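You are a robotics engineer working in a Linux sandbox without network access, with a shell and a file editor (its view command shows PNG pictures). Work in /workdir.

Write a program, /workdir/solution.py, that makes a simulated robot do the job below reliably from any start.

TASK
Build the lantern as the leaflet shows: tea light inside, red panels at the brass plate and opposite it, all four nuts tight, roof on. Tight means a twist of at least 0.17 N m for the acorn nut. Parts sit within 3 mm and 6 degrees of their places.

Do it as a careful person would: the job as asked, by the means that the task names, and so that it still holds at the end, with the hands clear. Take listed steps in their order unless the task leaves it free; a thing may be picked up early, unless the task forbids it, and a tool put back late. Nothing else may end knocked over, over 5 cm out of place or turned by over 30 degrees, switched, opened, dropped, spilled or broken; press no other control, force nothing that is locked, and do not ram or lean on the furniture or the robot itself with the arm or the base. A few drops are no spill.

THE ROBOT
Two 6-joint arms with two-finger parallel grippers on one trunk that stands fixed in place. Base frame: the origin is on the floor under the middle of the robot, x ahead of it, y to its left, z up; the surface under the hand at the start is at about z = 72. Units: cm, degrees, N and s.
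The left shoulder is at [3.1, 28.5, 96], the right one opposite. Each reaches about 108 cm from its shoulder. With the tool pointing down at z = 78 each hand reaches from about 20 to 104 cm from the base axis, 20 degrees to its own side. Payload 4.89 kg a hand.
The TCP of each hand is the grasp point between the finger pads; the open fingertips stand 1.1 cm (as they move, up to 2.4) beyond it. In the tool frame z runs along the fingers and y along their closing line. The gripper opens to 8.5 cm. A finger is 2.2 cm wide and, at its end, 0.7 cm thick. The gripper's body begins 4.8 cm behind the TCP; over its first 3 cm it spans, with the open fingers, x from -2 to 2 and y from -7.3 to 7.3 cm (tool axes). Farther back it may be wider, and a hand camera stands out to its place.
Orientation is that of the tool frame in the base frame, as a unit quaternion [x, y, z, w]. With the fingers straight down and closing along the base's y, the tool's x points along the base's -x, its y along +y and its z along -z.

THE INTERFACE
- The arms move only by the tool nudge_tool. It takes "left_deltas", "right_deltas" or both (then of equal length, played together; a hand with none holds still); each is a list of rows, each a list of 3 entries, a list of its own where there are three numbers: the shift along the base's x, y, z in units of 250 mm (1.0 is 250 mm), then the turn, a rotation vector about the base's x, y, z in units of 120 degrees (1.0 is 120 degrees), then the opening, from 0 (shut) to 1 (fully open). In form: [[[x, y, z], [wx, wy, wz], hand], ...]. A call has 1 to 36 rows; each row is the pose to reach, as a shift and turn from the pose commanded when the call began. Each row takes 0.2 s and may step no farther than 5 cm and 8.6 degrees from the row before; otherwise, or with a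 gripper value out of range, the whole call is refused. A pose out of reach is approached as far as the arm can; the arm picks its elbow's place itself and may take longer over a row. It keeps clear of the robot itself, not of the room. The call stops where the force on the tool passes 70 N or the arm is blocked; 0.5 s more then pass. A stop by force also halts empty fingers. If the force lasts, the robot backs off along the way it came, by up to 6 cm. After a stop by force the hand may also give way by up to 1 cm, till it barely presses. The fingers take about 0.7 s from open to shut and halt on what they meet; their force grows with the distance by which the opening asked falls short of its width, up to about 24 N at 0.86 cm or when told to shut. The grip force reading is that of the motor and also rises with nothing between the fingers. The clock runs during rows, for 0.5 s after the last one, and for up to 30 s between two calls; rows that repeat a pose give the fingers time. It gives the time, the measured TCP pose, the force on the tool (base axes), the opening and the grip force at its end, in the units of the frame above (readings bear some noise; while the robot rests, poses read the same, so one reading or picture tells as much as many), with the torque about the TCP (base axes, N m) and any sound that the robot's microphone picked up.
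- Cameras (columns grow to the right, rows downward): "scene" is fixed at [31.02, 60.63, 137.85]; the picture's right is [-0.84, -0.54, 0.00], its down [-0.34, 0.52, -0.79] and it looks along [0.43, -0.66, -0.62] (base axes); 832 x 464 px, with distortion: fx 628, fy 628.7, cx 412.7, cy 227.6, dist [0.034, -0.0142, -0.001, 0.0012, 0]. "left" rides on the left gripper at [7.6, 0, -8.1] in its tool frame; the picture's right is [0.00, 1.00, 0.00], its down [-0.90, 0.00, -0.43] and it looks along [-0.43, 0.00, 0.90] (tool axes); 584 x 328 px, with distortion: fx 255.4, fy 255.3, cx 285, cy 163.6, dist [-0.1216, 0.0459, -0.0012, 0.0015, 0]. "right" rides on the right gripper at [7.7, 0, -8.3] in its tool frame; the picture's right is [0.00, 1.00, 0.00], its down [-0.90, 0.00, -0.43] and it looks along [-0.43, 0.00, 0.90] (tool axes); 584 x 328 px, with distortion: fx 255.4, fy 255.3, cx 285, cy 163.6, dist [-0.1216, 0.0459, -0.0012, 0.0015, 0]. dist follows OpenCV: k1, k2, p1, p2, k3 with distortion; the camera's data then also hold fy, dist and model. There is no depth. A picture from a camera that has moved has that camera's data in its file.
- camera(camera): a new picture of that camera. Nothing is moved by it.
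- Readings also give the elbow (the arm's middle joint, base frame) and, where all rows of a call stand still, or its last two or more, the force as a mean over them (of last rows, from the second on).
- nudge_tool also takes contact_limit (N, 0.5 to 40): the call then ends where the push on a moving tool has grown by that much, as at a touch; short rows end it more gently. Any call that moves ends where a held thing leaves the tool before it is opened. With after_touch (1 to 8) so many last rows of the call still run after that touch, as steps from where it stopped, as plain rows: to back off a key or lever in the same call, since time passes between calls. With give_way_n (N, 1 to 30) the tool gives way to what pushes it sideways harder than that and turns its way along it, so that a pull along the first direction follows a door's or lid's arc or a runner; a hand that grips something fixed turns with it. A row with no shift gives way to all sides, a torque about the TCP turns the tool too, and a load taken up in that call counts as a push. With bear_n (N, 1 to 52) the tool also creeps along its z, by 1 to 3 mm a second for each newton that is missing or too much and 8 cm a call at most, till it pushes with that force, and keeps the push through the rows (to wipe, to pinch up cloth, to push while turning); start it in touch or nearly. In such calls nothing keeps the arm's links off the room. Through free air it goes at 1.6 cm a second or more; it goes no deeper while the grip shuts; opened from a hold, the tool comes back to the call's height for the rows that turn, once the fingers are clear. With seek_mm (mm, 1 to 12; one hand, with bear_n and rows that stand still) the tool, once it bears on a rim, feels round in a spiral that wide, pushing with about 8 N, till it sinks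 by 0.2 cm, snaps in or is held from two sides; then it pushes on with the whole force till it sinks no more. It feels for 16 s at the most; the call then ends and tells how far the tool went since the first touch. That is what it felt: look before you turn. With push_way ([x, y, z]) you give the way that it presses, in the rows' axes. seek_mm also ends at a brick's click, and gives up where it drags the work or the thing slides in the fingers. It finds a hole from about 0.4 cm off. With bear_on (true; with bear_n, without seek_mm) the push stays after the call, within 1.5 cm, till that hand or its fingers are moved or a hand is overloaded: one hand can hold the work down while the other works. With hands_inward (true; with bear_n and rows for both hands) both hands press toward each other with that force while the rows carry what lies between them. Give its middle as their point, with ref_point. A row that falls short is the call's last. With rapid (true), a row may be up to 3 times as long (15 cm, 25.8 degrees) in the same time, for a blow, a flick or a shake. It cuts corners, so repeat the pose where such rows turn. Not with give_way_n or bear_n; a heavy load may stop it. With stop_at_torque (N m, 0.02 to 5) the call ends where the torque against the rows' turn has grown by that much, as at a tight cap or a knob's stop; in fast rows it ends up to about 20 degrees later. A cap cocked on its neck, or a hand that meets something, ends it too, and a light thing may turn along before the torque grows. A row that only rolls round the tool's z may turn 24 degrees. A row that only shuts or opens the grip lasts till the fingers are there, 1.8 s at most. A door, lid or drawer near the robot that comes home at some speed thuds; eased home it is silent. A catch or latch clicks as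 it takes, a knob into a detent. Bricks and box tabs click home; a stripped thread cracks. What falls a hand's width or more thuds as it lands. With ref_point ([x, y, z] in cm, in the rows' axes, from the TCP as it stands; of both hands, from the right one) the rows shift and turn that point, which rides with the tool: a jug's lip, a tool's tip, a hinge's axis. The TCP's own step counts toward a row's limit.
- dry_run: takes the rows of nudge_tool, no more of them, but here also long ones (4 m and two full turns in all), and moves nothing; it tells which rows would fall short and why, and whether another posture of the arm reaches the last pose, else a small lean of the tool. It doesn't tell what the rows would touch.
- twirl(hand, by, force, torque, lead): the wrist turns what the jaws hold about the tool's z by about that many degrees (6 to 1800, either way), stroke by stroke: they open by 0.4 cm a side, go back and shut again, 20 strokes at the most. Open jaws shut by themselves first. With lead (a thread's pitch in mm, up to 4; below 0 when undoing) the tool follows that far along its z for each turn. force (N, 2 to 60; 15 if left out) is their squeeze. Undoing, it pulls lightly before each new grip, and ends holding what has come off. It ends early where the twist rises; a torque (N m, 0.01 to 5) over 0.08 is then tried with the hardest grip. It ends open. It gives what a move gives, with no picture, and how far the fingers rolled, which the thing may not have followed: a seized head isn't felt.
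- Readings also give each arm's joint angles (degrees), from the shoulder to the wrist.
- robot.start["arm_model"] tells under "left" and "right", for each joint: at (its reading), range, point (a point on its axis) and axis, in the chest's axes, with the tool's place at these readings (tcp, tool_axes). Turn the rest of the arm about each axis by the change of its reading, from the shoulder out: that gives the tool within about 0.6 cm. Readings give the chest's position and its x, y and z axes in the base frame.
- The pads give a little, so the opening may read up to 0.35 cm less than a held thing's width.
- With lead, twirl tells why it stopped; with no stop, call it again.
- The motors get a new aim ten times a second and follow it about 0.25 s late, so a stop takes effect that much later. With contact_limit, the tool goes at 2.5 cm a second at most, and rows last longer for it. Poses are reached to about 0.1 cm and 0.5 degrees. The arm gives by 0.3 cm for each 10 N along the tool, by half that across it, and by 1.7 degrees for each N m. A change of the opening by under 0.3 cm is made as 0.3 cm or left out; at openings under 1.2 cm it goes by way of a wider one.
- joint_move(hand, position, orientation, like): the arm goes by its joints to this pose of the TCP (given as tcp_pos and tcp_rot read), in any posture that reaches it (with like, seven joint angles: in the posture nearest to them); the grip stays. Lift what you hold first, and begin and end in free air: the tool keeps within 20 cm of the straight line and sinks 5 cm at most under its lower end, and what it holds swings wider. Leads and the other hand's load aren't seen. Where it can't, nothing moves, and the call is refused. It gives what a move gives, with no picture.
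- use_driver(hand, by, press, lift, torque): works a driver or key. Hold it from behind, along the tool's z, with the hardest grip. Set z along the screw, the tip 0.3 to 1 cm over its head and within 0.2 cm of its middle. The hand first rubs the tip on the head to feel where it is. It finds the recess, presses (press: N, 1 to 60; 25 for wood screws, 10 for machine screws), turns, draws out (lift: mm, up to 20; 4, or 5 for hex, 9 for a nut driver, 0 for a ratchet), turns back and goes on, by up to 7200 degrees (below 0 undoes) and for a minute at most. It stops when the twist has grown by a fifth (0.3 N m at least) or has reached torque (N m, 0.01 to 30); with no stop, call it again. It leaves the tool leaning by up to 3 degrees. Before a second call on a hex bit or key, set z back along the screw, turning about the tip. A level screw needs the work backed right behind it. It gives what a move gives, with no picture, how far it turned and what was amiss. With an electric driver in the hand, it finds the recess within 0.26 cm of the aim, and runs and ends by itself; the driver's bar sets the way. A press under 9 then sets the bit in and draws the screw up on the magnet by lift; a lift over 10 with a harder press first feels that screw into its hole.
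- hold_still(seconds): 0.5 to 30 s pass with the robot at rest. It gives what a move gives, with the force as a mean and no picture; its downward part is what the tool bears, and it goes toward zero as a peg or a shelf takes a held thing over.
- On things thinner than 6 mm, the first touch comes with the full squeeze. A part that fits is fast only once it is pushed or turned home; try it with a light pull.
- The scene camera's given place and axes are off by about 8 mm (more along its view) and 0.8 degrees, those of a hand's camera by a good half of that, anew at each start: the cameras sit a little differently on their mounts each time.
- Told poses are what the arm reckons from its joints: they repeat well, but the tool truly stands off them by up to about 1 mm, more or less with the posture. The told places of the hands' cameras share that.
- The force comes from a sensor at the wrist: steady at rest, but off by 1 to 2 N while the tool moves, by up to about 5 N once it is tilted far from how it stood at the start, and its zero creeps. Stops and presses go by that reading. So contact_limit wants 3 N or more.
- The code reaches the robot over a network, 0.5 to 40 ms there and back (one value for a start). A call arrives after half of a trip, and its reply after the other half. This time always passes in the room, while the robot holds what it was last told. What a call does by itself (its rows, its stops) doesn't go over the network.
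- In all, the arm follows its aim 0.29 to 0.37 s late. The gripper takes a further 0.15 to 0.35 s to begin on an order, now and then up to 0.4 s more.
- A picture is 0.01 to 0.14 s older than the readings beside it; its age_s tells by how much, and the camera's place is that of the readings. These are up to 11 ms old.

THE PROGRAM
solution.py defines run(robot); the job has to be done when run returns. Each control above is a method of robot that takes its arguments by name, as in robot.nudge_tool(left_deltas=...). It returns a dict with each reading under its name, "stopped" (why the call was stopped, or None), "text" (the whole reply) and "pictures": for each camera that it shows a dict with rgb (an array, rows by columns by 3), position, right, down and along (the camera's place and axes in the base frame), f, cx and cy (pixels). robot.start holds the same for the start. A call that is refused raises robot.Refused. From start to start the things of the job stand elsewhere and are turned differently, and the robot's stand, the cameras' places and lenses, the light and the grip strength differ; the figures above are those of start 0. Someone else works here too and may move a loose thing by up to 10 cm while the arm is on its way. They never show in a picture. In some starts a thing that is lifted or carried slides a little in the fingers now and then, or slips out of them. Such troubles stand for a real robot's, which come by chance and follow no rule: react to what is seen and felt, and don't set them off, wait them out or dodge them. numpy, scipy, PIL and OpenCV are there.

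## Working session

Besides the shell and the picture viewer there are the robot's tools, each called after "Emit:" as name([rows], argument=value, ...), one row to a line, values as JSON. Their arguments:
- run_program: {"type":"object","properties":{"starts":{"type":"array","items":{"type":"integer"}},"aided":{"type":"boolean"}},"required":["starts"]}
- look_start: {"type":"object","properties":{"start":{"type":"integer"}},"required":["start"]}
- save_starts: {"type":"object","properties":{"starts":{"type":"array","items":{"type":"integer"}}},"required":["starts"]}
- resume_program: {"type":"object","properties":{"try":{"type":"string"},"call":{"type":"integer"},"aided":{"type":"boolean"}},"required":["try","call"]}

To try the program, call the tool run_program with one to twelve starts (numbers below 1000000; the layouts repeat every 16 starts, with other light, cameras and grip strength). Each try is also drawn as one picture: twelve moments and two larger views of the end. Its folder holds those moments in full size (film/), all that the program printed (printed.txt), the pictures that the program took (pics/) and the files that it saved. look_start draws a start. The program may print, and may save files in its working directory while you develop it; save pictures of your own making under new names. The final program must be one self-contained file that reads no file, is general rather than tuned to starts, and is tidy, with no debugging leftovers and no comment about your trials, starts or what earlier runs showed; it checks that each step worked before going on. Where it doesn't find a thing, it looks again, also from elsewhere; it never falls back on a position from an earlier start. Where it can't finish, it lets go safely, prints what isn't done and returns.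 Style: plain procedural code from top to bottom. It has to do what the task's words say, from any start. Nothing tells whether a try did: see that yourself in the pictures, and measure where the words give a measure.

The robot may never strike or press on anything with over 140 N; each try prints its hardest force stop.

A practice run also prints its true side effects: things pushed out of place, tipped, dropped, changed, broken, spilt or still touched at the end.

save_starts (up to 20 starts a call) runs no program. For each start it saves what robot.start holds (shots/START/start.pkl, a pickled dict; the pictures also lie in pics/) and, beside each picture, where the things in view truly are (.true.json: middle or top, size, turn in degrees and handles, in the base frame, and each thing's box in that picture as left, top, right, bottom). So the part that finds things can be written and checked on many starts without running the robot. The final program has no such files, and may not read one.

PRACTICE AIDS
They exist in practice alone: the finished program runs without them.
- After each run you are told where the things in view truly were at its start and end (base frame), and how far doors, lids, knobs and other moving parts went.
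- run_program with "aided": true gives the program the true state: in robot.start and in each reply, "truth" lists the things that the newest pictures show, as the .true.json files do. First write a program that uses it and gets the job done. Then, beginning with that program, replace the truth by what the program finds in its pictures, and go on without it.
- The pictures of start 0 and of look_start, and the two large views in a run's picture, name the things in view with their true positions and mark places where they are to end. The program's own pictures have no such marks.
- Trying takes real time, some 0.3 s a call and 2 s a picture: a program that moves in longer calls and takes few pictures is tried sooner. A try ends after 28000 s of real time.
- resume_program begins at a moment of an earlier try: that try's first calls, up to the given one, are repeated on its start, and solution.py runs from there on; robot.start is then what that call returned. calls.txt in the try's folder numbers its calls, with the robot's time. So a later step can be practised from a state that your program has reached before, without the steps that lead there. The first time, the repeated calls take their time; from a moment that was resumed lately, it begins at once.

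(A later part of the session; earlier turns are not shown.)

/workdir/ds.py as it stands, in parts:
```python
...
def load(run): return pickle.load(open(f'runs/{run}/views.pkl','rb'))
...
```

View /workdir/v/a.png

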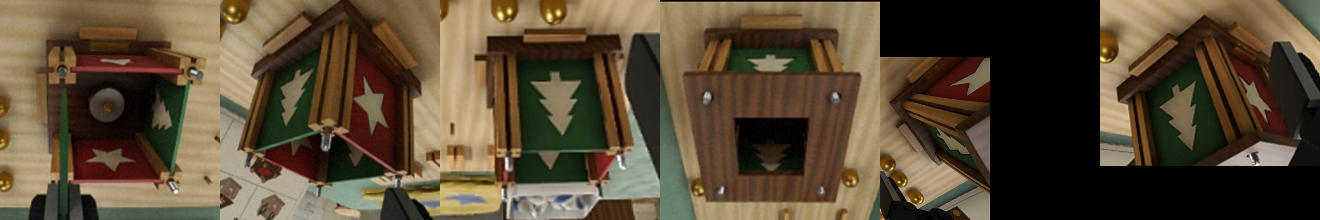

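Emit:
run_program(starts=[210,211,212,213,214,215,216,217,218,219])

```text
start 210: the program ran to its end; ended at 2055 s after 916 calls; force stops 0; side effects: none; picture: runs/034_start210/film.png
truly, at the start (base frame, cm): electric tea light middle [64.5, -27.7, 74.7], turned -90.0 degrees; grooved post middle [64.0, 6.8, 77.7], turned -90.0 degrees; grooved post middle [70.0, 6.8, 77.7], turned -90.0 degrees; grooved post middle [76.0, 6.8, 77.7], turned -90.0 degrees; grooved post middle [82.0, 6.8, 77.7], turned -90.0 degrees; star panel middle [64.0, 18.3, 77.3], turned -90.0 degrees; star panel middle [76.0, 18.3, 77.3], turned -90.0 degrees; tree panel middle [70.0, 18.3, 77.3], turned -90.0 degrees; tree panel middle [82.0, 18.3, 77.3], turned -90.0 degrees; top frame middle [78.0, -35.2, 74.5], turned -90.0 degrees; lantern roof middle [63.0, -36.1, 75.4], turned -143.0 degrees; acorn nut middle [59.3, -21.8, 74.1], turned 135.0 degrees; acorn nut middle [73.2, -26.2, 74.1], turned 3.0 degrees; acorn nut middle [75.5, -18.3, 74.1], turned 158.0 degrees; acorn nut middle [80.8, -19.1, 74.1], turned -155.0 degrees; lantern base middle [71.0, -8.2, 79.0], turned -90.0 degrees
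truly, at the end (base frame, cm): grooved post middle [75.6, -3.4, 78.9], turned -90.0 degrees; grooved post middle [66.0, -3.4, 78.9], turned -90.0 degrees; grooved post middle [66.0, -13.0, 78.9], turned -90.0 degrees; grooved post middle [75.6, -13.0, 78.9], turned -90.0 degrees; star panel middle [66.1, -8.2, 79.1], turned -90.0 degrees; star panel middle [75.7, -8.2, 79.1], turned -90.0 degrees; tree panel middle [70.8, -3.3, 79.1], turned 180.0 degrees; tree panel middle [70.9, -13.0, 79.1], turned 180.0 degrees; top frame middle [70.9, -8.2, 84.1], turned -90.0 degrees; lantern roof middle [70.9, -8.1, 86.3], turned 180.0 degrees; acorn nut middle [66.1, -13.0, 85.7], turned 114.0 degrees; acorn nut middle [75.7, -13.0, 85.7], turned -104.0 degrees; acorn nut middle [75.7, -3.4, 85.7], turned 73.0 degrees; acorn nut middle [66.1, -3.4, 85.7], turned -175.0 degrees; napkin middle [65.4, 40.5, 73.9], its own corners [[57.6, 49.6, 72.5], [58.2, 33.2, 72.5], [72.9, 32.0, 73.6], [72.2, 46.5, 72.5]], 35% lying open; white bin middle [65.2, 40.5, 74.0], turned -90.0 degrees
Setback: stopped in row 16 (left hand): the held thing left the tool; the commanded pose is now the measured one.
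Setback: the hand has no clear way.
The lantern is built.

start 211: the program ran to its end; ended at 1812 s after 806 calls; force stops 0; side effects: none; picture: runs/034_start211/film.png
truly, at the start (base frame, cm): electric tea light middle [58.7, -9.2, 73.8], turned -137.0 degrees; grooved post middle [69.0, 21.8, 77.7], turned -90.0 degrees; grooved post middle [75.0, 21.8, 77.7], turned -90.0 degrees; grooved post middle [81.0, 21.8, 77.7], turned -90.0 degrees; grooved post middle [87.0, 21.8, 77.7], turned -90.0 degrees; star panel middle [69.0, 33.3, 77.3], turned -90.0 degrees; star panel middle [81.0, 33.3, 77.3], turned -90.0 degrees; tree panel middle [75.0, 33.3, 77.3], turned -90.0 degrees; tree panel middle [87.0, 33.3, 77.3], turned -90.0 degrees; top frame middle [83.0, -20.2, 74.5], turned -90.0 degrees; lantern roof middle [61.5, -25.0, 75.0], turned -168.0 degrees; acorn nut middle [58.6, -0.3, 73.2], turned 18.0 degrees; acorn nut middle [75.0, -5.7, 74.1], turned -90.0 degrees; acorn nut middle [81.1, -10.7, 74.1], turned -144.0 degrees; acorn nut middle [88.2, -9.3, 74.1], turned 25.0 degrees; napkin middle [70.4, 55.5, 73.9], its own corners [[62.6, 64.6, 72.5], [63.2, 48.2, 72.5], [77.9, 47.0, 73.6], [77.2, 61.5, 72.5]], 35% lying open
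truly, at the end (base frame, cm): grooved post middle [71.2, 11.7, 78.9], turned -91.0 degrees; grooved post middle [71.1, 2.1, 78.9], turned -92.0 degrees; grooved post middle [80.8, 1.9, 78.9], turned -91.0 degrees; star panel middle [71.2, 6.9, 79.1], turned -90.0 degrees; tree panel middle [76.0, 2.0, 79.1], turned -1.0 degrees; top frame middle [76.0, 6.8, 84.1], turned -90.0 degrees; lantern roof middle [76.0, 6.8, 86.3], turned 180.0 degrees; acorn nut middle [71.2, 11.7, 85.7], turned -15.0 degrees; acorn nut middle [71.1, 2.1, 85.7], turned 178.0 degrees; acorn nut middle [80.7, 2.0, 85.7], turned -177.0 degrees; acorn nut middle [80.8, 11.6, 85.7], turned -46.0 degrees; napkin middle [70.4, 55.5, 73.9], its own corners [[62.6, 64.6, 72.5], [63.2, 48.2, 72.5], [77.9, 47.0, 73.6], [77.2, 61.5, 72.5]], 35% lying open; white bin middle [70.2, 55.5, 74.0], turned -90.0 degrees
Setback: the tea light has been moved.
The lantern is built.

start 212: the program ran to its end; ended at 1899 s after 854 calls; force stops 0; side effects: none; picture: runs/034_start212/film.png
truly, at the start (base frame, cm): electric tea light middle [57.9, -17.9, 74.4], turned 32.0 degrees; grooved post middle [64.0, 16.8, 77.7], turned -90.0 degrees; grooved post middle [70.0, 16.8, 77.7], turned -90.0 degrees; grooved post middle [76.0, 16.8, 77.7], turned -90.0 degrees; grooved post middle [82.0, 16.8, 77.7], turned -90.0 degrees; star panel middle [64.0, 28.3, 77.3], turned -90.0 degrees; star panel middle [76.0, 28.3, 77.3], turned -90.0 degrees; tree panel middle [70.0, 28.3, 77.3], turned -90.0 degrees; tree panel middle [82.0, 28.3, 77.3], turned -90.0 degrees; top frame middle [78.0, -25.2, 74.5], turned -90.0 degrees; lantern roof middle [57.0, -28.5, 75.1], turned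 -164.0 degrees; acorn nut middle [60.4, -12.2, 74.1], turned -7.0 degrees; acorn nut middle [70.2, -15.4, 74.1], turned 45.0 degrees; acorn nut middle [76.0, -10.7, 74.1], turned -90.0 degrees; acorn nut middle [84.0, -9.6, 74.1], turned -147.0 degrees; napkin middle [65.4, 50.5, 73.9], its own corners [[57.6, 59.6, 72.5], [58.2, 43.2, 72.5], [72.9, 42.0, 73.6], [72.2, 56.5, 72.5]], 35% lying open
truly, at the end (base frame, cm): grooved post middle [66.2, 6.6, 78.9], turned -89.0 degrees; grooved post middle [75.7, 6.7, 78.9], turned 180.0 degrees; grooved post middle [66.1, -3.0, 78.9], turned -92.0 degrees; grooved post middle [75.7, -3.0, 78.9], turned -90.0 degrees; star panel middle [66.2, 1.9, 79.1], turned -90.0 degrees; tree panel middle [71.0, 6.7, 79.1], turned 180.0 degrees; tree panel middle [71.0, -3.0, 79.1], turned 0.0 degrees; top frame middle [70.9, 1.9, 84.1], turned -90.0 degrees; lantern roof middle [71.0, 1.8, 86.3], turned -180.0 degrees; acorn nut middle [66.2, 6.6, 85.7], turned -33.0 degrees; acorn nut middle [66.1, -3.0, 85.7], turned -9.0 degrees; acorn nut middle [75.7, -3.0, 85.7], turned 154.0 degrees; acorn nut middle [75.8, 6.6, 85.7], turned -172.0 degrees
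Setback: stopped in row 12 (left hand): the held thing left the tool; the commanded pose is now the measured one.
Setback: the nut has been moved.
The lantern is built.

start 213: the program ran to its end; ended at 1862 s after 813 calls; force stops 0; side effects: none; picture: runs/034_start213/film.png
truly, at the start (base frame, cm): electric tea light middle [62.3, -9.1, 73.8], turned -3.0 degrees; grooved post middle [74.0, 21.8, 77.7], turned -90.0 degrees; grooved post middle [80.0, 21.8, 77.7], turned -90.0 degrees; grooved post middle [86.0, 21.8, 77.7], turned -90.0 degrees; grooved post middle [92.0, 21.8, 77.7], turned -90.0 degrees; star panel middle [74.0, 33.3, 77.3], turned -90.0 degrees; star panel middle [86.0, 33.3, 77.3], turned -90.0 degrees; tree panel middle [80.0, 33.3, 77.3], turned -90.0 degrees; tree panel middle [92.0, 33.3, 77.3], turned -90.0 degrees; top frame middle [88.0, -20.2, 74.5], turned -90.0 degrees; lantern roof middle [68.0, -27.4, 75.2], turned 65.0 degrees; acorn nut middle [75.5, -6.1, 74.1], turned -69.0 degrees; acorn nut middle [80.7, -4.2, 74.1], turned 71.0 degrees; acorn nut middle [86.0, -5.7, 74.1], turned -90.0 degrees; acorn nut middle [91.0, -5.2, 74.1], turned 5.0 degrees
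truly, at the end (base frame, cm): grooved post middle [85.8, 11.6, 78.9], turned -91.0 degrees; grooved post middle [76.1, 11.7, 78.9], turned -90.0 degrees; grooved post middle [76.1, 2.0, 78.9], turned -90.0 degrees; grooved post middle [85.7, 2.0, 78.9], turned -90.0 degrees; star panel middle [76.1, 6.9, 79.1], turned 90.0 degrees; tree panel middle [80.8, 11.7, 79.1], turned 179.0 degrees; tree panel middle [80.8, 2.0, 79.1], turned 0.0 degrees; top frame middle [81.0, 6.9, 84.1], turned -90.0 degrees; lantern roof middle [81.0, 6.8, 86.3], turned 90.0 degrees; acorn nut middle [76.2, 11.6, 85.7], turned -146.0 degrees; acorn nut middle [76.1, 2.1, 85.7], turned -20.0 degrees; acorn nut middle [85.7, 2.0, 85.7], turned -111.0 degrees; acorn nut middle [85.8, 11.6, 85.7], turned -42.0 degrees; white bin middle [75.2, 55.5, 74.0], turned -90.0 degrees
Setback: the nut has been moved.
The lantern is built.

start 214: the program ran to its end; ended at 1761 s after 780 calls; force stops 0; side effects: none; picture: runs/034_start214/film.png
truly, at the start (base frame, cm): electric tea light middle [58.2, -17.8, 73.8], turned 108.0 degrees; grooved post middle [69.0, 16.8, 77.7], turned -90.0 degrees; grooved post middle [75.0, 16.8, 77.7], turned -90.0 degrees; grooved post middle [81.0, 16.8, 77.7], turned -90.0 degrees; grooved post middle [87.0, 16.8, 77.7], turned -90.0 degrees; star panel middle [69.0, 28.3, 77.3], turned -90.0 degrees; star panel middle [81.0, 28.3, 77.3], turned -90.0 degrees; tree panel middle [75.0, 28.3, 77.3], turned -90.0 degrees; tree panel middle [87.0, 28.3, 77.3], turned -90.0 degrees; top frame middle [83.0, -25.2, 74.5], turned -90.0 degrees; lantern roof middle [64.6, -29.6, 75.4], turned -154.0 degrees; acorn nut middle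 [65.0, -11.8, 74.1], turned 97.0 degrees; acorn nut middle [75.0, -10.7, 74.1], turned -90.0 degrees; acorn nut middle [80.0, -12.1, 74.1], turned 95.0 degrees; acorn nut middle [89.9, -12.4, 74.1], turned -176.0 degrees; lantern base middle [76.0, 1.8, 79.0], turned -90.0 degrees
truly, at the end (base frame, cm): grooved post middle [80.9, 6.6, 78.9], turned -91.0 degrees; grooved post middle [71.3, 6.7, 78.9], turned -91.0 degrees; grooved post middle [71.1, -2.9, 78.9], turned -91.0 degrees; grooved post middle [80.7, -3.1, 78.9], turned -91.0 degrees; star panel middle [71.2, 1.9, 79.1], turned -91.0 degrees; star panel middle [80.8, 1.8, 79.1], turned -91.0 degrees; tree panel middle [76.2, 6.6, 79.1], turned 179.0 degrees; tree panel middle [75.9, -3.0, 79.1], turned -1.0 degrees; top frame middle [76.0, 1.8, 84.1], turned -91.0 degrees; lantern roof middle [76.0, 1.7, 86.3], turned 179.0 degrees; acorn nut middle [71.2, -2.9, 85.7], turned 62.0 degrees; acorn nut middle [71.3, 6.7, 85.7], turned 172.0 degrees; acorn nut middle [80.8, -3.0, 85.7], turned -26.0 degrees; acorn nut middle [80.9, 6.6, 85.7], turned 148.0 degrees; white bin middle [70.2, 50.5, 74.0], turned -90.0 degrees
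The lantern is built.

start 215: the program ran to its end; ended at 1852 s after 808 calls; force stops 0; side effects: none; picture: runs/034_start215/film.png
truly, at the start (base frame, cm): electric tea light middle [72.3, -6.7, 74.7], turned -73.0 degrees; grooved post middle [74.0, 26.8, 77.7], turned -90.0 degrees; grooved post middle [80.0, 26.8, 77.7], turned -90.0 degrees; grooved post middle [86.0, 26.8, 77.7], turned -90.0 degrees; grooved post middle [92.0, 26.8, 77.7], turned -90.0 degrees; star panel middle [74.0, 38.3, 77.3], turned -90.0 degrees; star panel middle [86.0, 38.3, 77.3], turned -90.0 degrees; tree panel middle [80.0, 38.3, 77.3], turned -90.0 degrees; tree panel middle [92.0, 38.3, 77.3], turned -90.0 degrees; top frame middle [88.0, -15.2, 74.5], turned -90.0 degrees; lantern roof middle [68.0, -14.6, 75.2], turned -89.0 degrees; acorn nut middle [63.1, 0.2, 73.2], turned -178.0 degrees; acorn nut middle [80.0, -0.7, 74.1], turned -90.0 degrees; acorn nut middle [82.5, -4.5, 74.1], turned -178.0 degrees; acorn nut middle [94.8, -1.8, 74.1], turned 88.0 degrees; napkin middle [75.4, 60.5, 73.9], its own corners [[67.6, 69.6, 72.5], [68.2, 53.2, 72.5], [82.9, 52.0, 73.6], [82.2, 66.5, 72.5]], 35% lying open
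truly, at the end (base frame, cm): grooved post middle [76.1, 7.0, 78.9], turned -90.0 degrees; grooved post middle [85.8, 7.0, 78.9], turned -90.0 degrees; star panel middle [76.1, 11.9, 79.1], turned -90.0 degrees; tree panel middle [81.0, 7.0, 79.1], turned 0.0 degrees; top frame middle [81.0, 11.8, 84.1], turned -90.0 degrees; lantern roof middle [81.0, 11.7, 86.3], turned -90.0 degrees; acorn nut middle [76.1, 7.0, 85.7], turned 162.0 degrees; acorn nut middle [76.2, 16.6, 85.7], turned 160.0 degrees; acorn nut middle [85.7, 7.0, 85.7], turned -169.0 degrees; acorn nut middle [85.8, 16.6, 85.7], turned 143.0 degrees; white bin middle [75.2, 60.5, 74.0], turned -90.0 degrees
Setback: the nut is not between the fingers.
The lantern is built.

start 216: the program ran to its end; ended at 2083 s after 923 calls; force stops 0; side effects: none; picture: runs/034_start216/film.png
truly, at the start (base frame, cm): electric tea light middle [73.1, -8.7, 74.7], turned 31.0 degrees; grooved post middle [74.0, 26.8, 77.7], turned -90.0 degrees; grooved post middle [80.0, 26.8, 77.7], turned -90.0 degrees; grooved post middle [86.0, 26.8, 77.7], turned -90.0 degrees; grooved post middle [92.0, 26.8, 77.7], turned -90.0 degrees; star panel middle [74.0, 38.3, 77.3], turned -90.0 degrees; star panel middle [86.0, 38.3, 77.3], turned -90.0 degrees; tree panel middle [80.0, 38.3, 77.3], turned -90.0 degrees; tree panel middle [92.0, 38.3, 77.3], turned -90.0 degrees; top frame middle [88.0, -15.2, 74.5], turned -90.0 degrees; lantern roof middle [72.0, -18.6, 75.4], turned 83.0 degrees; acorn nut middle [74.0, -0.7, 74.1], turned -90.0 degrees; acorn nut middle [78.8, 1.2, 74.1], turned -70.0 degrees; acorn nut middle [82.5, -4.7, 74.1], turned 88.0 degrees; acorn nut middle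 [99.3, -4.5, 73.1], turned 60.0 degrees; lantern base middle [81.0, 11.8, 79.0], turned -90.0 degrees
truly, at the end (base frame, cm): grooved post middle [76.2, 16.7, 78.9], turned -90.0 degrees; grooved post middle [76.1, 7.1, 78.9], turned -91.0 degrees; grooved post middle [85.7, 6.9, 78.9], turned -90.0 degrees; star panel middle [76.1, 11.9, 79.1], turned -91.0 degrees; tree panel middle [80.9, 7.0, 79.1], turned -1.0 degrees; top frame middle [81.0, 11.8, 84.1], turned -91.0 degrees; lantern roof middle [81.0, 11.9, 86.3], turned 89.0 degrees; acorn nut middle [76.1, 7.1, 85.7], turned -155.0 degrees; acorn nut middle [76.2, 16.7, 85.7], turned -169.0 degrees; acorn nut middle [85.7, 7.0, 85.7], turned 81.0 degrees; acorn nut middle [85.8, 16.6, 85.7], turned 87.0 degrees; napkin middle [75.4, 60.5, 73.9], its own corners [[67.6, 69.6, 72.5], [68.2, 53.2, 72.5], [82.9, 52.0, 73.6], [82.2, 66.5, 72.5]], 35% lying open; white bin middle [75.2, 60.5, 74.0], turned -90.0 degrees
Setback: the tea light has been moved.
Setback: the nut does not come tight.
The lantern is built.

start 217: the program ran to its end; ended at 1782 s after 781 calls; force stops 0; side effects: none; picture: runs/034_start217/film.png
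truly, at the start (base frame, cm): electric tea light middle [49.3, -23.3, 73.8], turned 150.0 degrees; grooved post middle [69.0, 6.8, 77.7], turned -90.0 degrees; grooved post middle [75.0, 6.8, 77.7], turned -90.0 degrees; grooved post middle [81.0, 6.8, 77.7], turned -90.0 degrees; grooved post middle [87.0, 6.8, 77.7], turned -90.0 degrees; star panel middle [69.0, 18.3, 77.3], turned -90.0 degrees; star panel middle [81.0, 18.3, 77.3], turned -90.0 degrees; tree panel middle [75.0, 18.3, 77.3], turned -90.0 degrees; tree panel middle [87.0, 18.3, 77.3], turned -90.0 degrees; top frame middle [83.0, -35.2, 74.5], turned -90.0 degrees; lantern roof middle [67.5, -40.8, 75.4], turned -90.0 degrees; acorn nut middle [56.1, -26.0, 73.2], turned -44.0 degrees; acorn nut middle [75.4, -24.0, 74.1], turned 122.0 degrees; acorn nut middle [81.0, -20.7, 74.1], turned -90.0 degrees; acorn nut middle [85.3, -21.0, 74.1], turned 71.0 degrees; napkin middle [70.4, 40.5, 73.9], its own corners [[62.6, 49.6, 72.5], [63.2, 33.2, 72.5], [77.9, 32.0, 73.6], [77.2, 46.5, 72.5]], 35% lying open
truly, at the end (base frame, cm): electric tea light middle [76.0, -8.2, 75.9], turned 150.0 degrees; grooved post middle [80.8, -3.5, 78.9], turned -91.0 degrees; grooved post middle [71.2, -3.4, 78.9], turned -90.0 degrees; grooved post middle [71.1, -13.0, 78.9], turned -91.0 degrees; grooved post middle [80.7, -13.1, 78.9], turned -91.0 degrees; star panel middle [71.1, -8.1, 79.1], turned 89.0 degrees; star panel middle [80.8, -8.2, 79.1], turned -91.0 degrees; tree panel middle [76.0, -3.4, 79.1], turned 179.0 degrees; tree panel middle [75.9, -13.1, 79.1], turned -1.0 degrees; top frame middle [76.0, -8.2, 84.1], turned -91.0 degrees; lantern roof middle [76.0, -8.2, 86.3], turned -91.0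 degrees; acorn nut middle [71.2, -3.4, 85.7], turned -81.0 degrees; acorn nut middle [71.1, -13.0, 85.7], turned 86.0 degrees; acorn nut middle [80.7, -13.1, 85.7], turned 145.0 degrees; acorn nut middle [80.8, -3.5, 85.7], turned -6.0 degrees; napkin middle [70.4, 40.5, 73.9], its own corners [[62.6, 49.6, 72.5], [63.2, 33.2, 72.5], [77.9, 32.0, 73.6], [77.2, 46.5, 72.5]], 35% lying open
The lantern is built.

start 218: the program ran to its end; ended at 1694 s after 777 calls; force stops 0; side effects: none; picture: runs/034_start218/film.png
truly, at the start (base frame, cm): electric tea light middle [66.1, -21.0, 74.7], turned -90.0 degrees; grooved post middle [69.0, 16.8, 77.7], turned -90.0 degrees; grooved post middle [75.0, 16.8, 77.7], turned -90.0 degrees; grooved post middle [81.0, 16.8, 77.7], turned -90.0 degrees; grooved post middle [87.0, 16.8, 77.7], turned -90.0 degrees; star panel middle [69.0, 28.3, 77.3], turned -90.0 degrees; star panel middle [81.0, 28.3, 77.3], turned -90.0 degrees; tree panel middle [75.0, 28.3, 77.3], turned -90.0 degrees; tree panel middle [87.0, 28.3, 77.3], turned -90.0 degrees; top frame middle [83.0, -25.2, 74.5], turned -90.0 degrees; lantern roof middle [66.1, -32.7, 75.4], turned 78.0 degrees; acorn nut middle [69.0, -10.7, 74.1], turned -90.0 degrees; acorn nut middle [75.4, -11.8, 74.1], turned -135.0 degrees; acorn nut middle [81.0, -10.7, 74.1], turned -90.0 degrees; acorn nut middle [91.0, -9.6, 74.1], turned 21.0 degrees; napkin middle [70.4, 50.5, 73.9], its own corners [[62.6, 59.6, 72.5], [63.2, 43.2, 72.5], [77.9, 42.0, 73.6], [77.2, 56.5, 72.5]], 35% lying open
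truly, at the end (base frame, cm): grooved post middle [71.2, 6.5, 78.9], turned -90.0 degrees; grooved post middle [71.1, -3.2, 78.9], turned -91.0 degrees; grooved post middle [80.7, -3.2, 78.9], turned -91.0 degrees; star panel middle [71.1, 1.7, 79.1], turned 89.0 degrees; star panel middle [80.8, 1.5, 79.1], turned -91.0 degrees; tree panel middle [75.9, -3.2, 79.1], turned 179.0 degrees; top frame middle [76.0, 1.6, 84.1], turned -91.0 degrees; lantern roof middle [76.0, 1.6, 86.3], turned 89.0 degrees; acorn nut middle [71.3, 6.5, 85.7], turned -152.0 degrees; acorn nut middle [71.1, -3.1, 85.7], turned 132.0 degrees; acorn nut middle [80.7, -3.2, 85.7], turned -3.0 degrees; acorn nut middle [80.9, 6.4, 85.7], turned -12.0 degrees; napkin middle [70.4, 50.5, 73.9], its own corners [[62.6, 59.6, 72.5], [63.2, 43.2, 72.5], [77.9, 42.0, 73.6], [77.2, 56.5, 72.5]], 35% lying open; white bin middle [70.2, 50.5, 74.0], turned -90.0 degrees
The lantern is built.

start 219: the program ran to its end; ended at 1689 s after 774 calls; force stops 0; side effects: none; picture: runs/034_start219/film.png
truly, at the start (base frame, cm): electric tea light middle [62.2, -15.6, 74.7], turned -99.0 degrees; grooved post middle [64.0, 16.8, 77.7], turned -90.0 degrees; grooved post middle [70.0, 16.8, 77.7], turned -90.0 degrees; grooved post middle [76.0, 16.8, 77.7], turned -90.0 degrees; grooved post middle [82.0, 16.8, 77.7], turned -90.0 degrees; star panel middle [64.0, 28.3, 77.3], turned -90.0 degrees; star panel middle [76.0, 28.3, 77.3], turned -90.0 degrees; tree panel middle [70.0, 28.3, 77.3], turned -90.0 degrees; tree panel middle [82.0, 28.3, 77.3], turned -90.0 degrees; top frame middle [78.0, -25.2, 74.5], turned -90.0 degrees; lantern roof middle [50.6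, -29.6, 74.5], turned -118.0 degrees; acorn nut middle [64.0, -10.7, 74.1], turned -90.0 degrees; acorn nut middle [69.0, -11.1, 74.1], turned -100.0 degrees; acorn nut middle [74.7, -8.3, 74.1], turned -63.0 degrees; acorn nut middle [82.0, -10.7, 74.1], turned -90.0 degrees; lantern base middle [71.0, 1.8, 79.0], turned -90.0 degrees
truly, at the end (base frame, cm): grooved post middle [66.3, 6.6, 78.9], turned -91.0 degrees; grooved post middle [66.1, -3.0, 78.9], turned -92.0 degrees; grooved post middle [75.7, -3.2, 78.9], turned -91.0 degrees; star panel middle [66.2, 1.8, 79.1], turned -91.0 degrees; star panel middle [75.8, 1.6, 79.1], turned -92.0 degrees; tree panel middle [70.9, -3.1, 79.1], turned -1.0 degrees; top frame middle [71.0, 1.6, 84.1], turned -91.0 degrees; lantern roof middle [71.1, 1.6, 86.3], turned -91.0 degrees; acorn nut middle [66.2, -3.0, 85.7], turned -148.0 degrees; acorn nut middle [66.3, 6.6, 85.7], turned 171.0 degrees; acorn nut middle [75.8, -3.2, 85.7], turned -47.0 degrees; white bin middle [65.2, 50.5, 74.0], turned -90.0 degrees
The lantern is built.
```

```bash
cd /workdir; cat > t48.py <<'EOF'
import sys,glob,json,os,cv2,numpy as np
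BASE={0:(76,1.8),6:(76,1.8),10:(76,1.8),1:(71,6.8),2:(71,-8.2),3:(76,6.8),4:(71,1.8),11:(71,1.8),5:(81,6.8),14:(81,6.8),15:(81,6.8),7:(81,11.8),8:(81,11.8),9:(76,-8.2),12:(86,6.8),13:(71,11.8)}
rows=[]
for s in range(210,220):
    run=f'runs/034_start{s}'; B=np.array(BASE[s%16])
    F=sorted((f for f in glob.glob(run+'/pics/*.png') if not os.path.basename(f).startswith('000')),key=lambda f:int(os.path.basename(f).split('_')[0]))
    J=[json.load(open(f[:-4]+'.json')) for f in F]
    def crop(i,z,size,gain=1):
        p=J[i]; d=np.array([*B,z])-p['position']; R=np.array([p[k] for k in ('right','down','along')]); l=R@d
        c=l[:2]/l[2]*p['f']+(p['cx'],p['cy']); half=size/2*p['f']/l[2]; k=110/half
        im=cv2.warpAffine(cv2.imread(F[i]),np.array([[k,0,(half-c[0])*k],[0,k,(half-c[1])*k]]),(220,220),flags=cv2.INTER_CUBIC)
        return (255*(im/255.)**gain).astype(np.uint8)
    def off(i):
        p=J[i]; d=np.array([*B,77])-p['position']; l=np.array([p[k] for k in ('right','down','along')])@d
        return np.hypot(*d[:2])/abs(d[2])+(abs(l[0]/l[2])>.6 or abs(l[1]/l[2])>.45)
    times=[float(l.split()[1]) for l in open(run+'/calls.txt') if 'camera' in l]
    # the last view from above with the hand lined up over a side wall (last green panel)
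    def wall(i):
        p=J[i]; return abs(p['position'][1]-B[1])<8 and abs(p['position'][0]-B[0])<9 and p['position'][2]<106
    gaps=[i for i in range(len(F)-1) if times[i+1]-times[i]>110]
    c=[i for i in range(max(gaps[0]-40,30),gaps[0]) if wall(i) and J[i]['position'][2]>101]
    a=crop(c[-1] if c else gaps[0],80,20,.7); b=crop(min(range(len(F)-30,len(F)-3),key=off),82,20,.6)
    cv2.putText(a,str(s),(3,16),0,.6,(0,255,255),2); rows.append(np.hstack([a,b,crop(len(F)-1,83,22)]))
    print(s,'long stretches without pictures (nut turning):',[(round(times[i]),round(times[i+1]-times[i])) for i in gaps])
cv2.imwrite('v/a.png',np.vstack([np.hstack(rows[i:i+2]) for i in range(0,10,2)]))
EOF
python3 t48.py
```

```text
210 long stretches without pictures (nut turning): [(973, 194), (1214, 187), (1452, 202), (1803, 193)]
211 long stretches without pictures (nut turning): [(845, 187), (1085, 194), (1328, 183), (1551, 189)]
212 long stretches without pictures (nut turning): [(861, 194), (1168, 194), (1405, 196), (1649, 191)]
213 long stretches without pictures (nut turning): [(782, 195), (1036, 191), (1349, 195), (1588, 198)]
214 long stretches without pictures (nut turning): [(750, 194), (999, 192), (1233, 188), (1467, 199)]
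215 long stretches without pictures (nut turning): [(791, 195), (1032, 194), (1275, 201), (1598, 181)]
216 long stretches without pictures (nut turning): [(847, 188), (1086, 196), (1432, 189), (1806, 184)]
217 long stretches without pictures (nut turning): [(814, 196), (1055, 192), (1291, 192), (1532, 190)]
218 long stretches without pictures (nut turning): [(750, 186), (978, 186), (1213, 193), (1449, 184)]
219 long stretches without pictures (nut turning): [(738, 185), (976, 184), (1210, 188), (1446, 182)]
```

View /workdir/v/a.png

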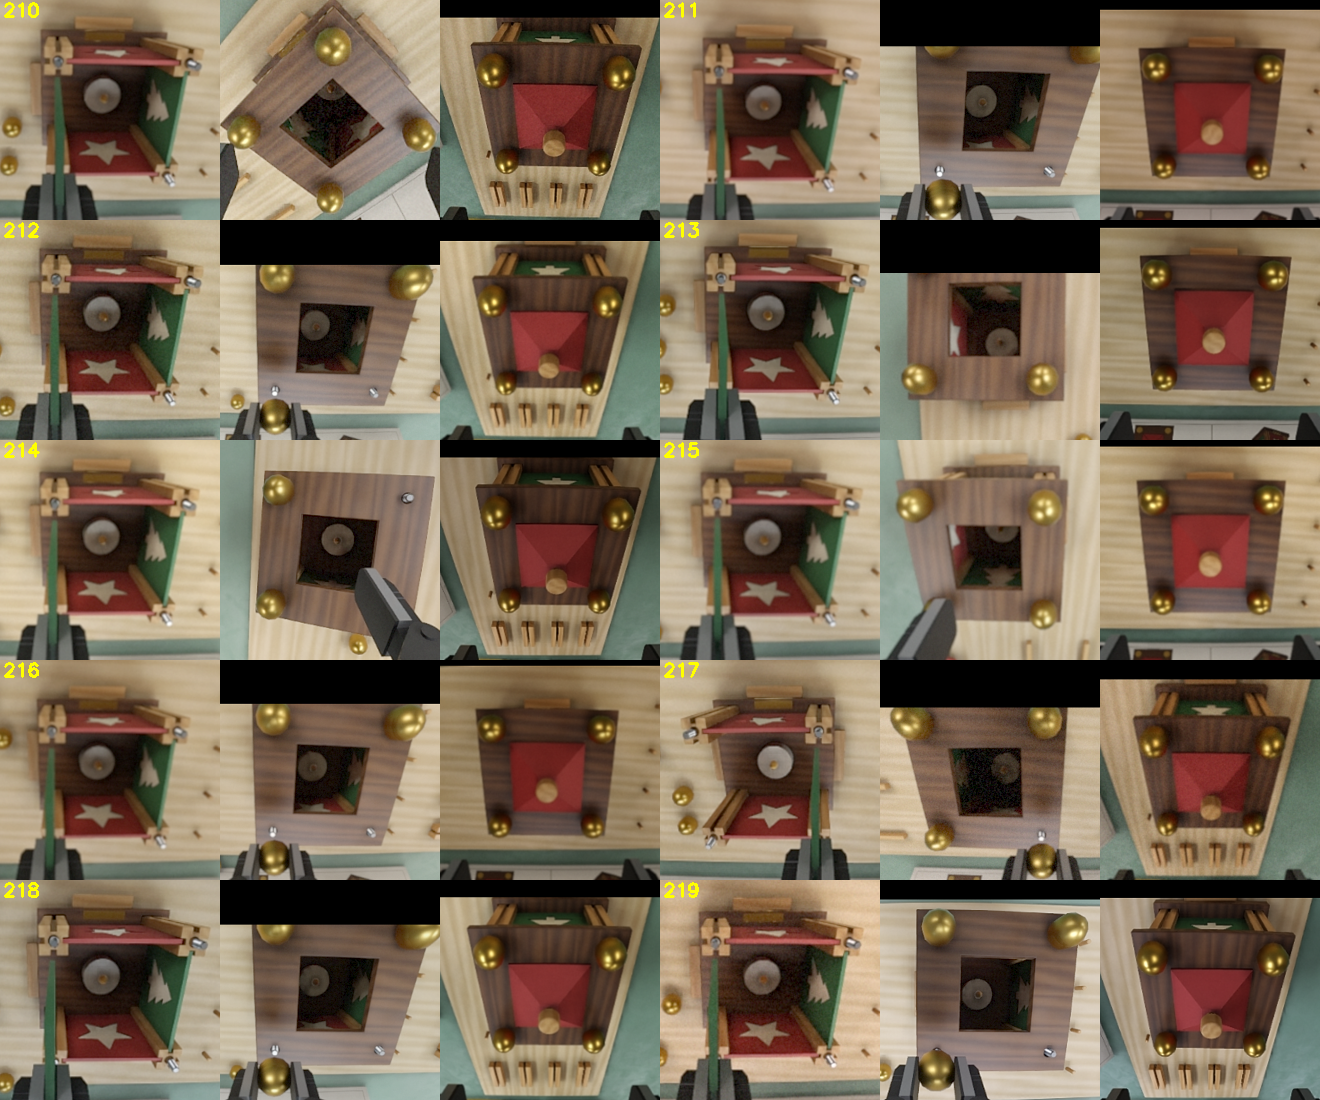

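```bash
cd /workdir && cat > t49.py <<'EOF'
import glob,json,os,cv2,numpy as np
def load(s):
    run=f'runs/034_start{s}'
    F=sorted((f for f in glob.glob(run+'/pics/*.png') if not os.path.basename(f).startswith('000')),key=lambda f:int(os.path.basename(f).split('_')[0]))
    return F,[json.load(open(f[:-4]+'.json')) for f in F],[float(l.split()[1]) for l in open(run+'/calls.txt') if 'camera' in l]
ims=[]
for s in (210,212,215,216):
    F,J,T=load(s); first=np.array(J[19]['position'])
    S=[i for i in range(29,len(F)) if 'left' in F[i] and np.linalg.norm(J[i]['position']-first)<1]
    print(s,[(i,T[i]) for i in S])
    for i in S:
        for j in (i-1,i+2 if s in (210,212) and T[i]<700 else i+8):
            im=cv2.resize(cv2.imread(F[j]),None,fx=.66,fy=.66,interpolation=cv2.INTER_AREA); cv2.putText(im,f'{s} {T[j]:.0f}s',(3,16),0,.55,(0,255,255),2); ims.append(im)
while len(ims)%4: ims.append(0*ims[0])
cv2.imwrite('v/a.png',np.vstack([np.hstack(ims[i:i+4]) for i in range(0,len(ims),4)]))
EOF
python3 t49.py
```

```text
210 [(80, 666.6), (139, 1732.4)]
212 [(38, 208.7), (114, 1100.5)]
215 [(118, 1547.4)]
216 [(32, 150.6), (118, 1295.2)]
```

View /workdir/v/a.png

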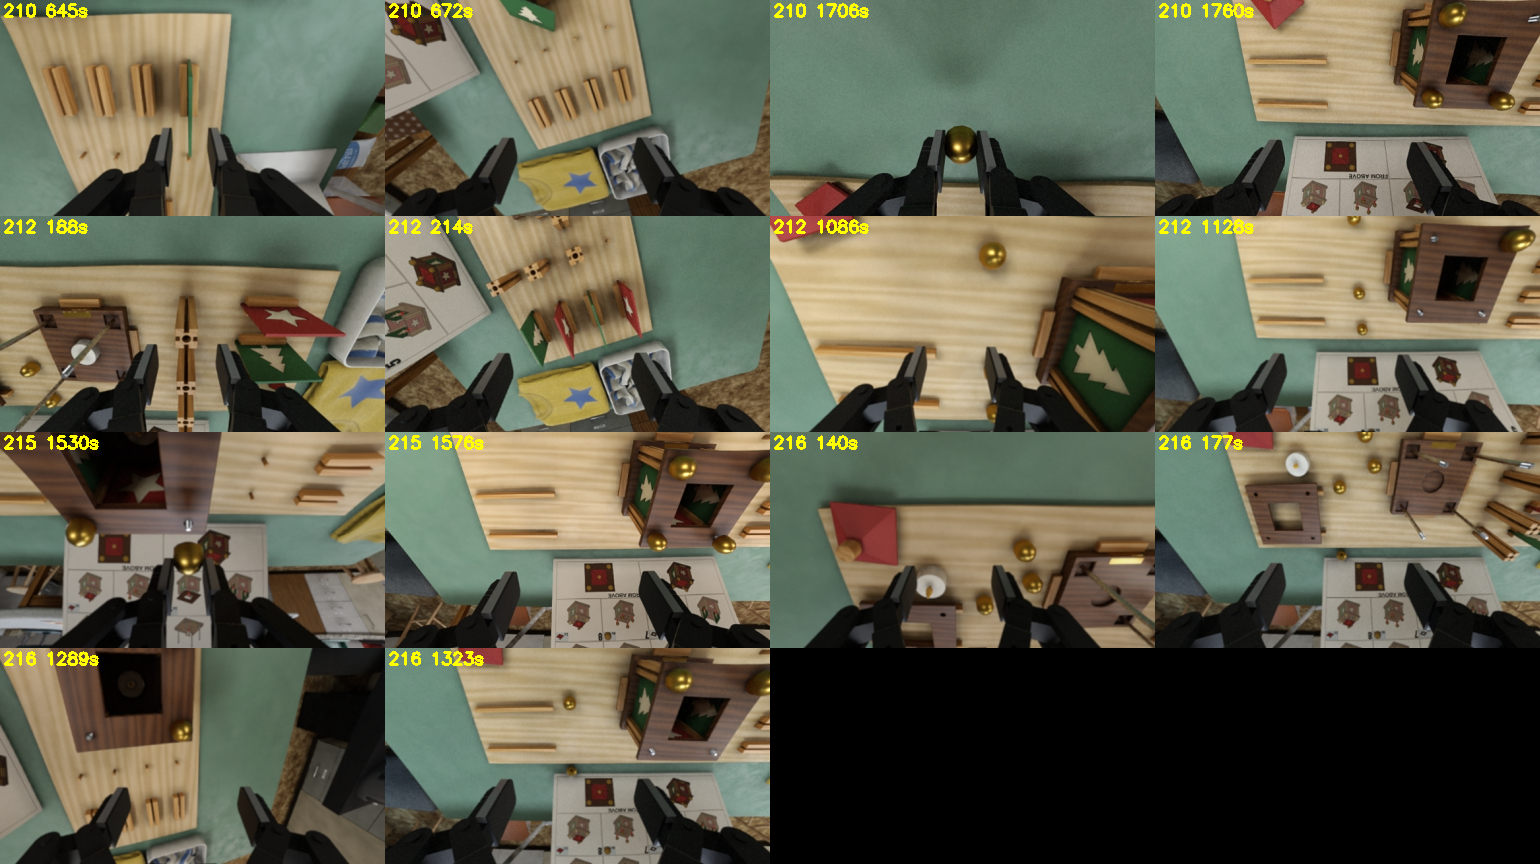

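```bash
cd /workdir && cmp solution.py final_032.py && echo same; wc -l solution.py; python3 -c "import solution; print(solution.run)"; grep -nE "open\(|pickle|truth|DEV|imwrite|\.load|import os|sleep" solution.py; grep -n "print(" solution.py; grep -nE "^\s*#" solution.py | grep -v -- "-----" | cut -c1-150; grep -niE "trial|debug|earlier|run [0-9]|start [0-9]" solution.py | cut -c1-140; grep -ciE "crack|strip" runs/034_start21*/printed.txt | tr '\n' ' '
```

```text
same
1608 solution.py
<function run at 0x7f7e00eb13a0>
1534:        print(f"Setback: {trouble}.")
1588:            print(f"Setback: {trouble}.")
1602:        print("The lantern is built.")
1605:        print(f"Stopped: {trouble}. Not in place: {', '.join(still_to_place())}.")
19:# What is known so far: the robot, its last reply, the openings asked for, the cameras' mounts and the things.
280:# A part is seen by the edges of convex hulls and of flat loops. A loop faces one way and has its colour inside (1)
281:# or around it (-1). The boxes enclose the part, and the shades hide its own edges. The part looks the same after
282:# a turn by its period, which is 0 if it is round.
319:# Where the parts belong, in the leaflet's order and in the frame of the base, whose brass plate is on its -x side.
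330:# The work board with its holders and what stands round it, seen from the middle of the base's foot.
712:# How far above its place a part first meets what guides it.
715:# The tilts with which a part may be set down on the table, the most useful first.
719:# How far a route may rise, and swing back toward the robot and to one side.
1377:# The twist that a nut has to withstand, and the least that will do where the pads keep slipping before that.
runs/034_start210/printed.txt:0 runs/034_start211/printed.txt:0 runs/034_start212/printed.txt:0 runs/034_start213/printed.txt:0 runs/034_start214/printed.txt:0 runs/034_start215/printed.txt:0 runs/034_start216/printed.txt:0 runs/034_start217/printed.txt:0 runs/034_start218/printed.txt:0 runs/034_start219/printed.txt:0 
```

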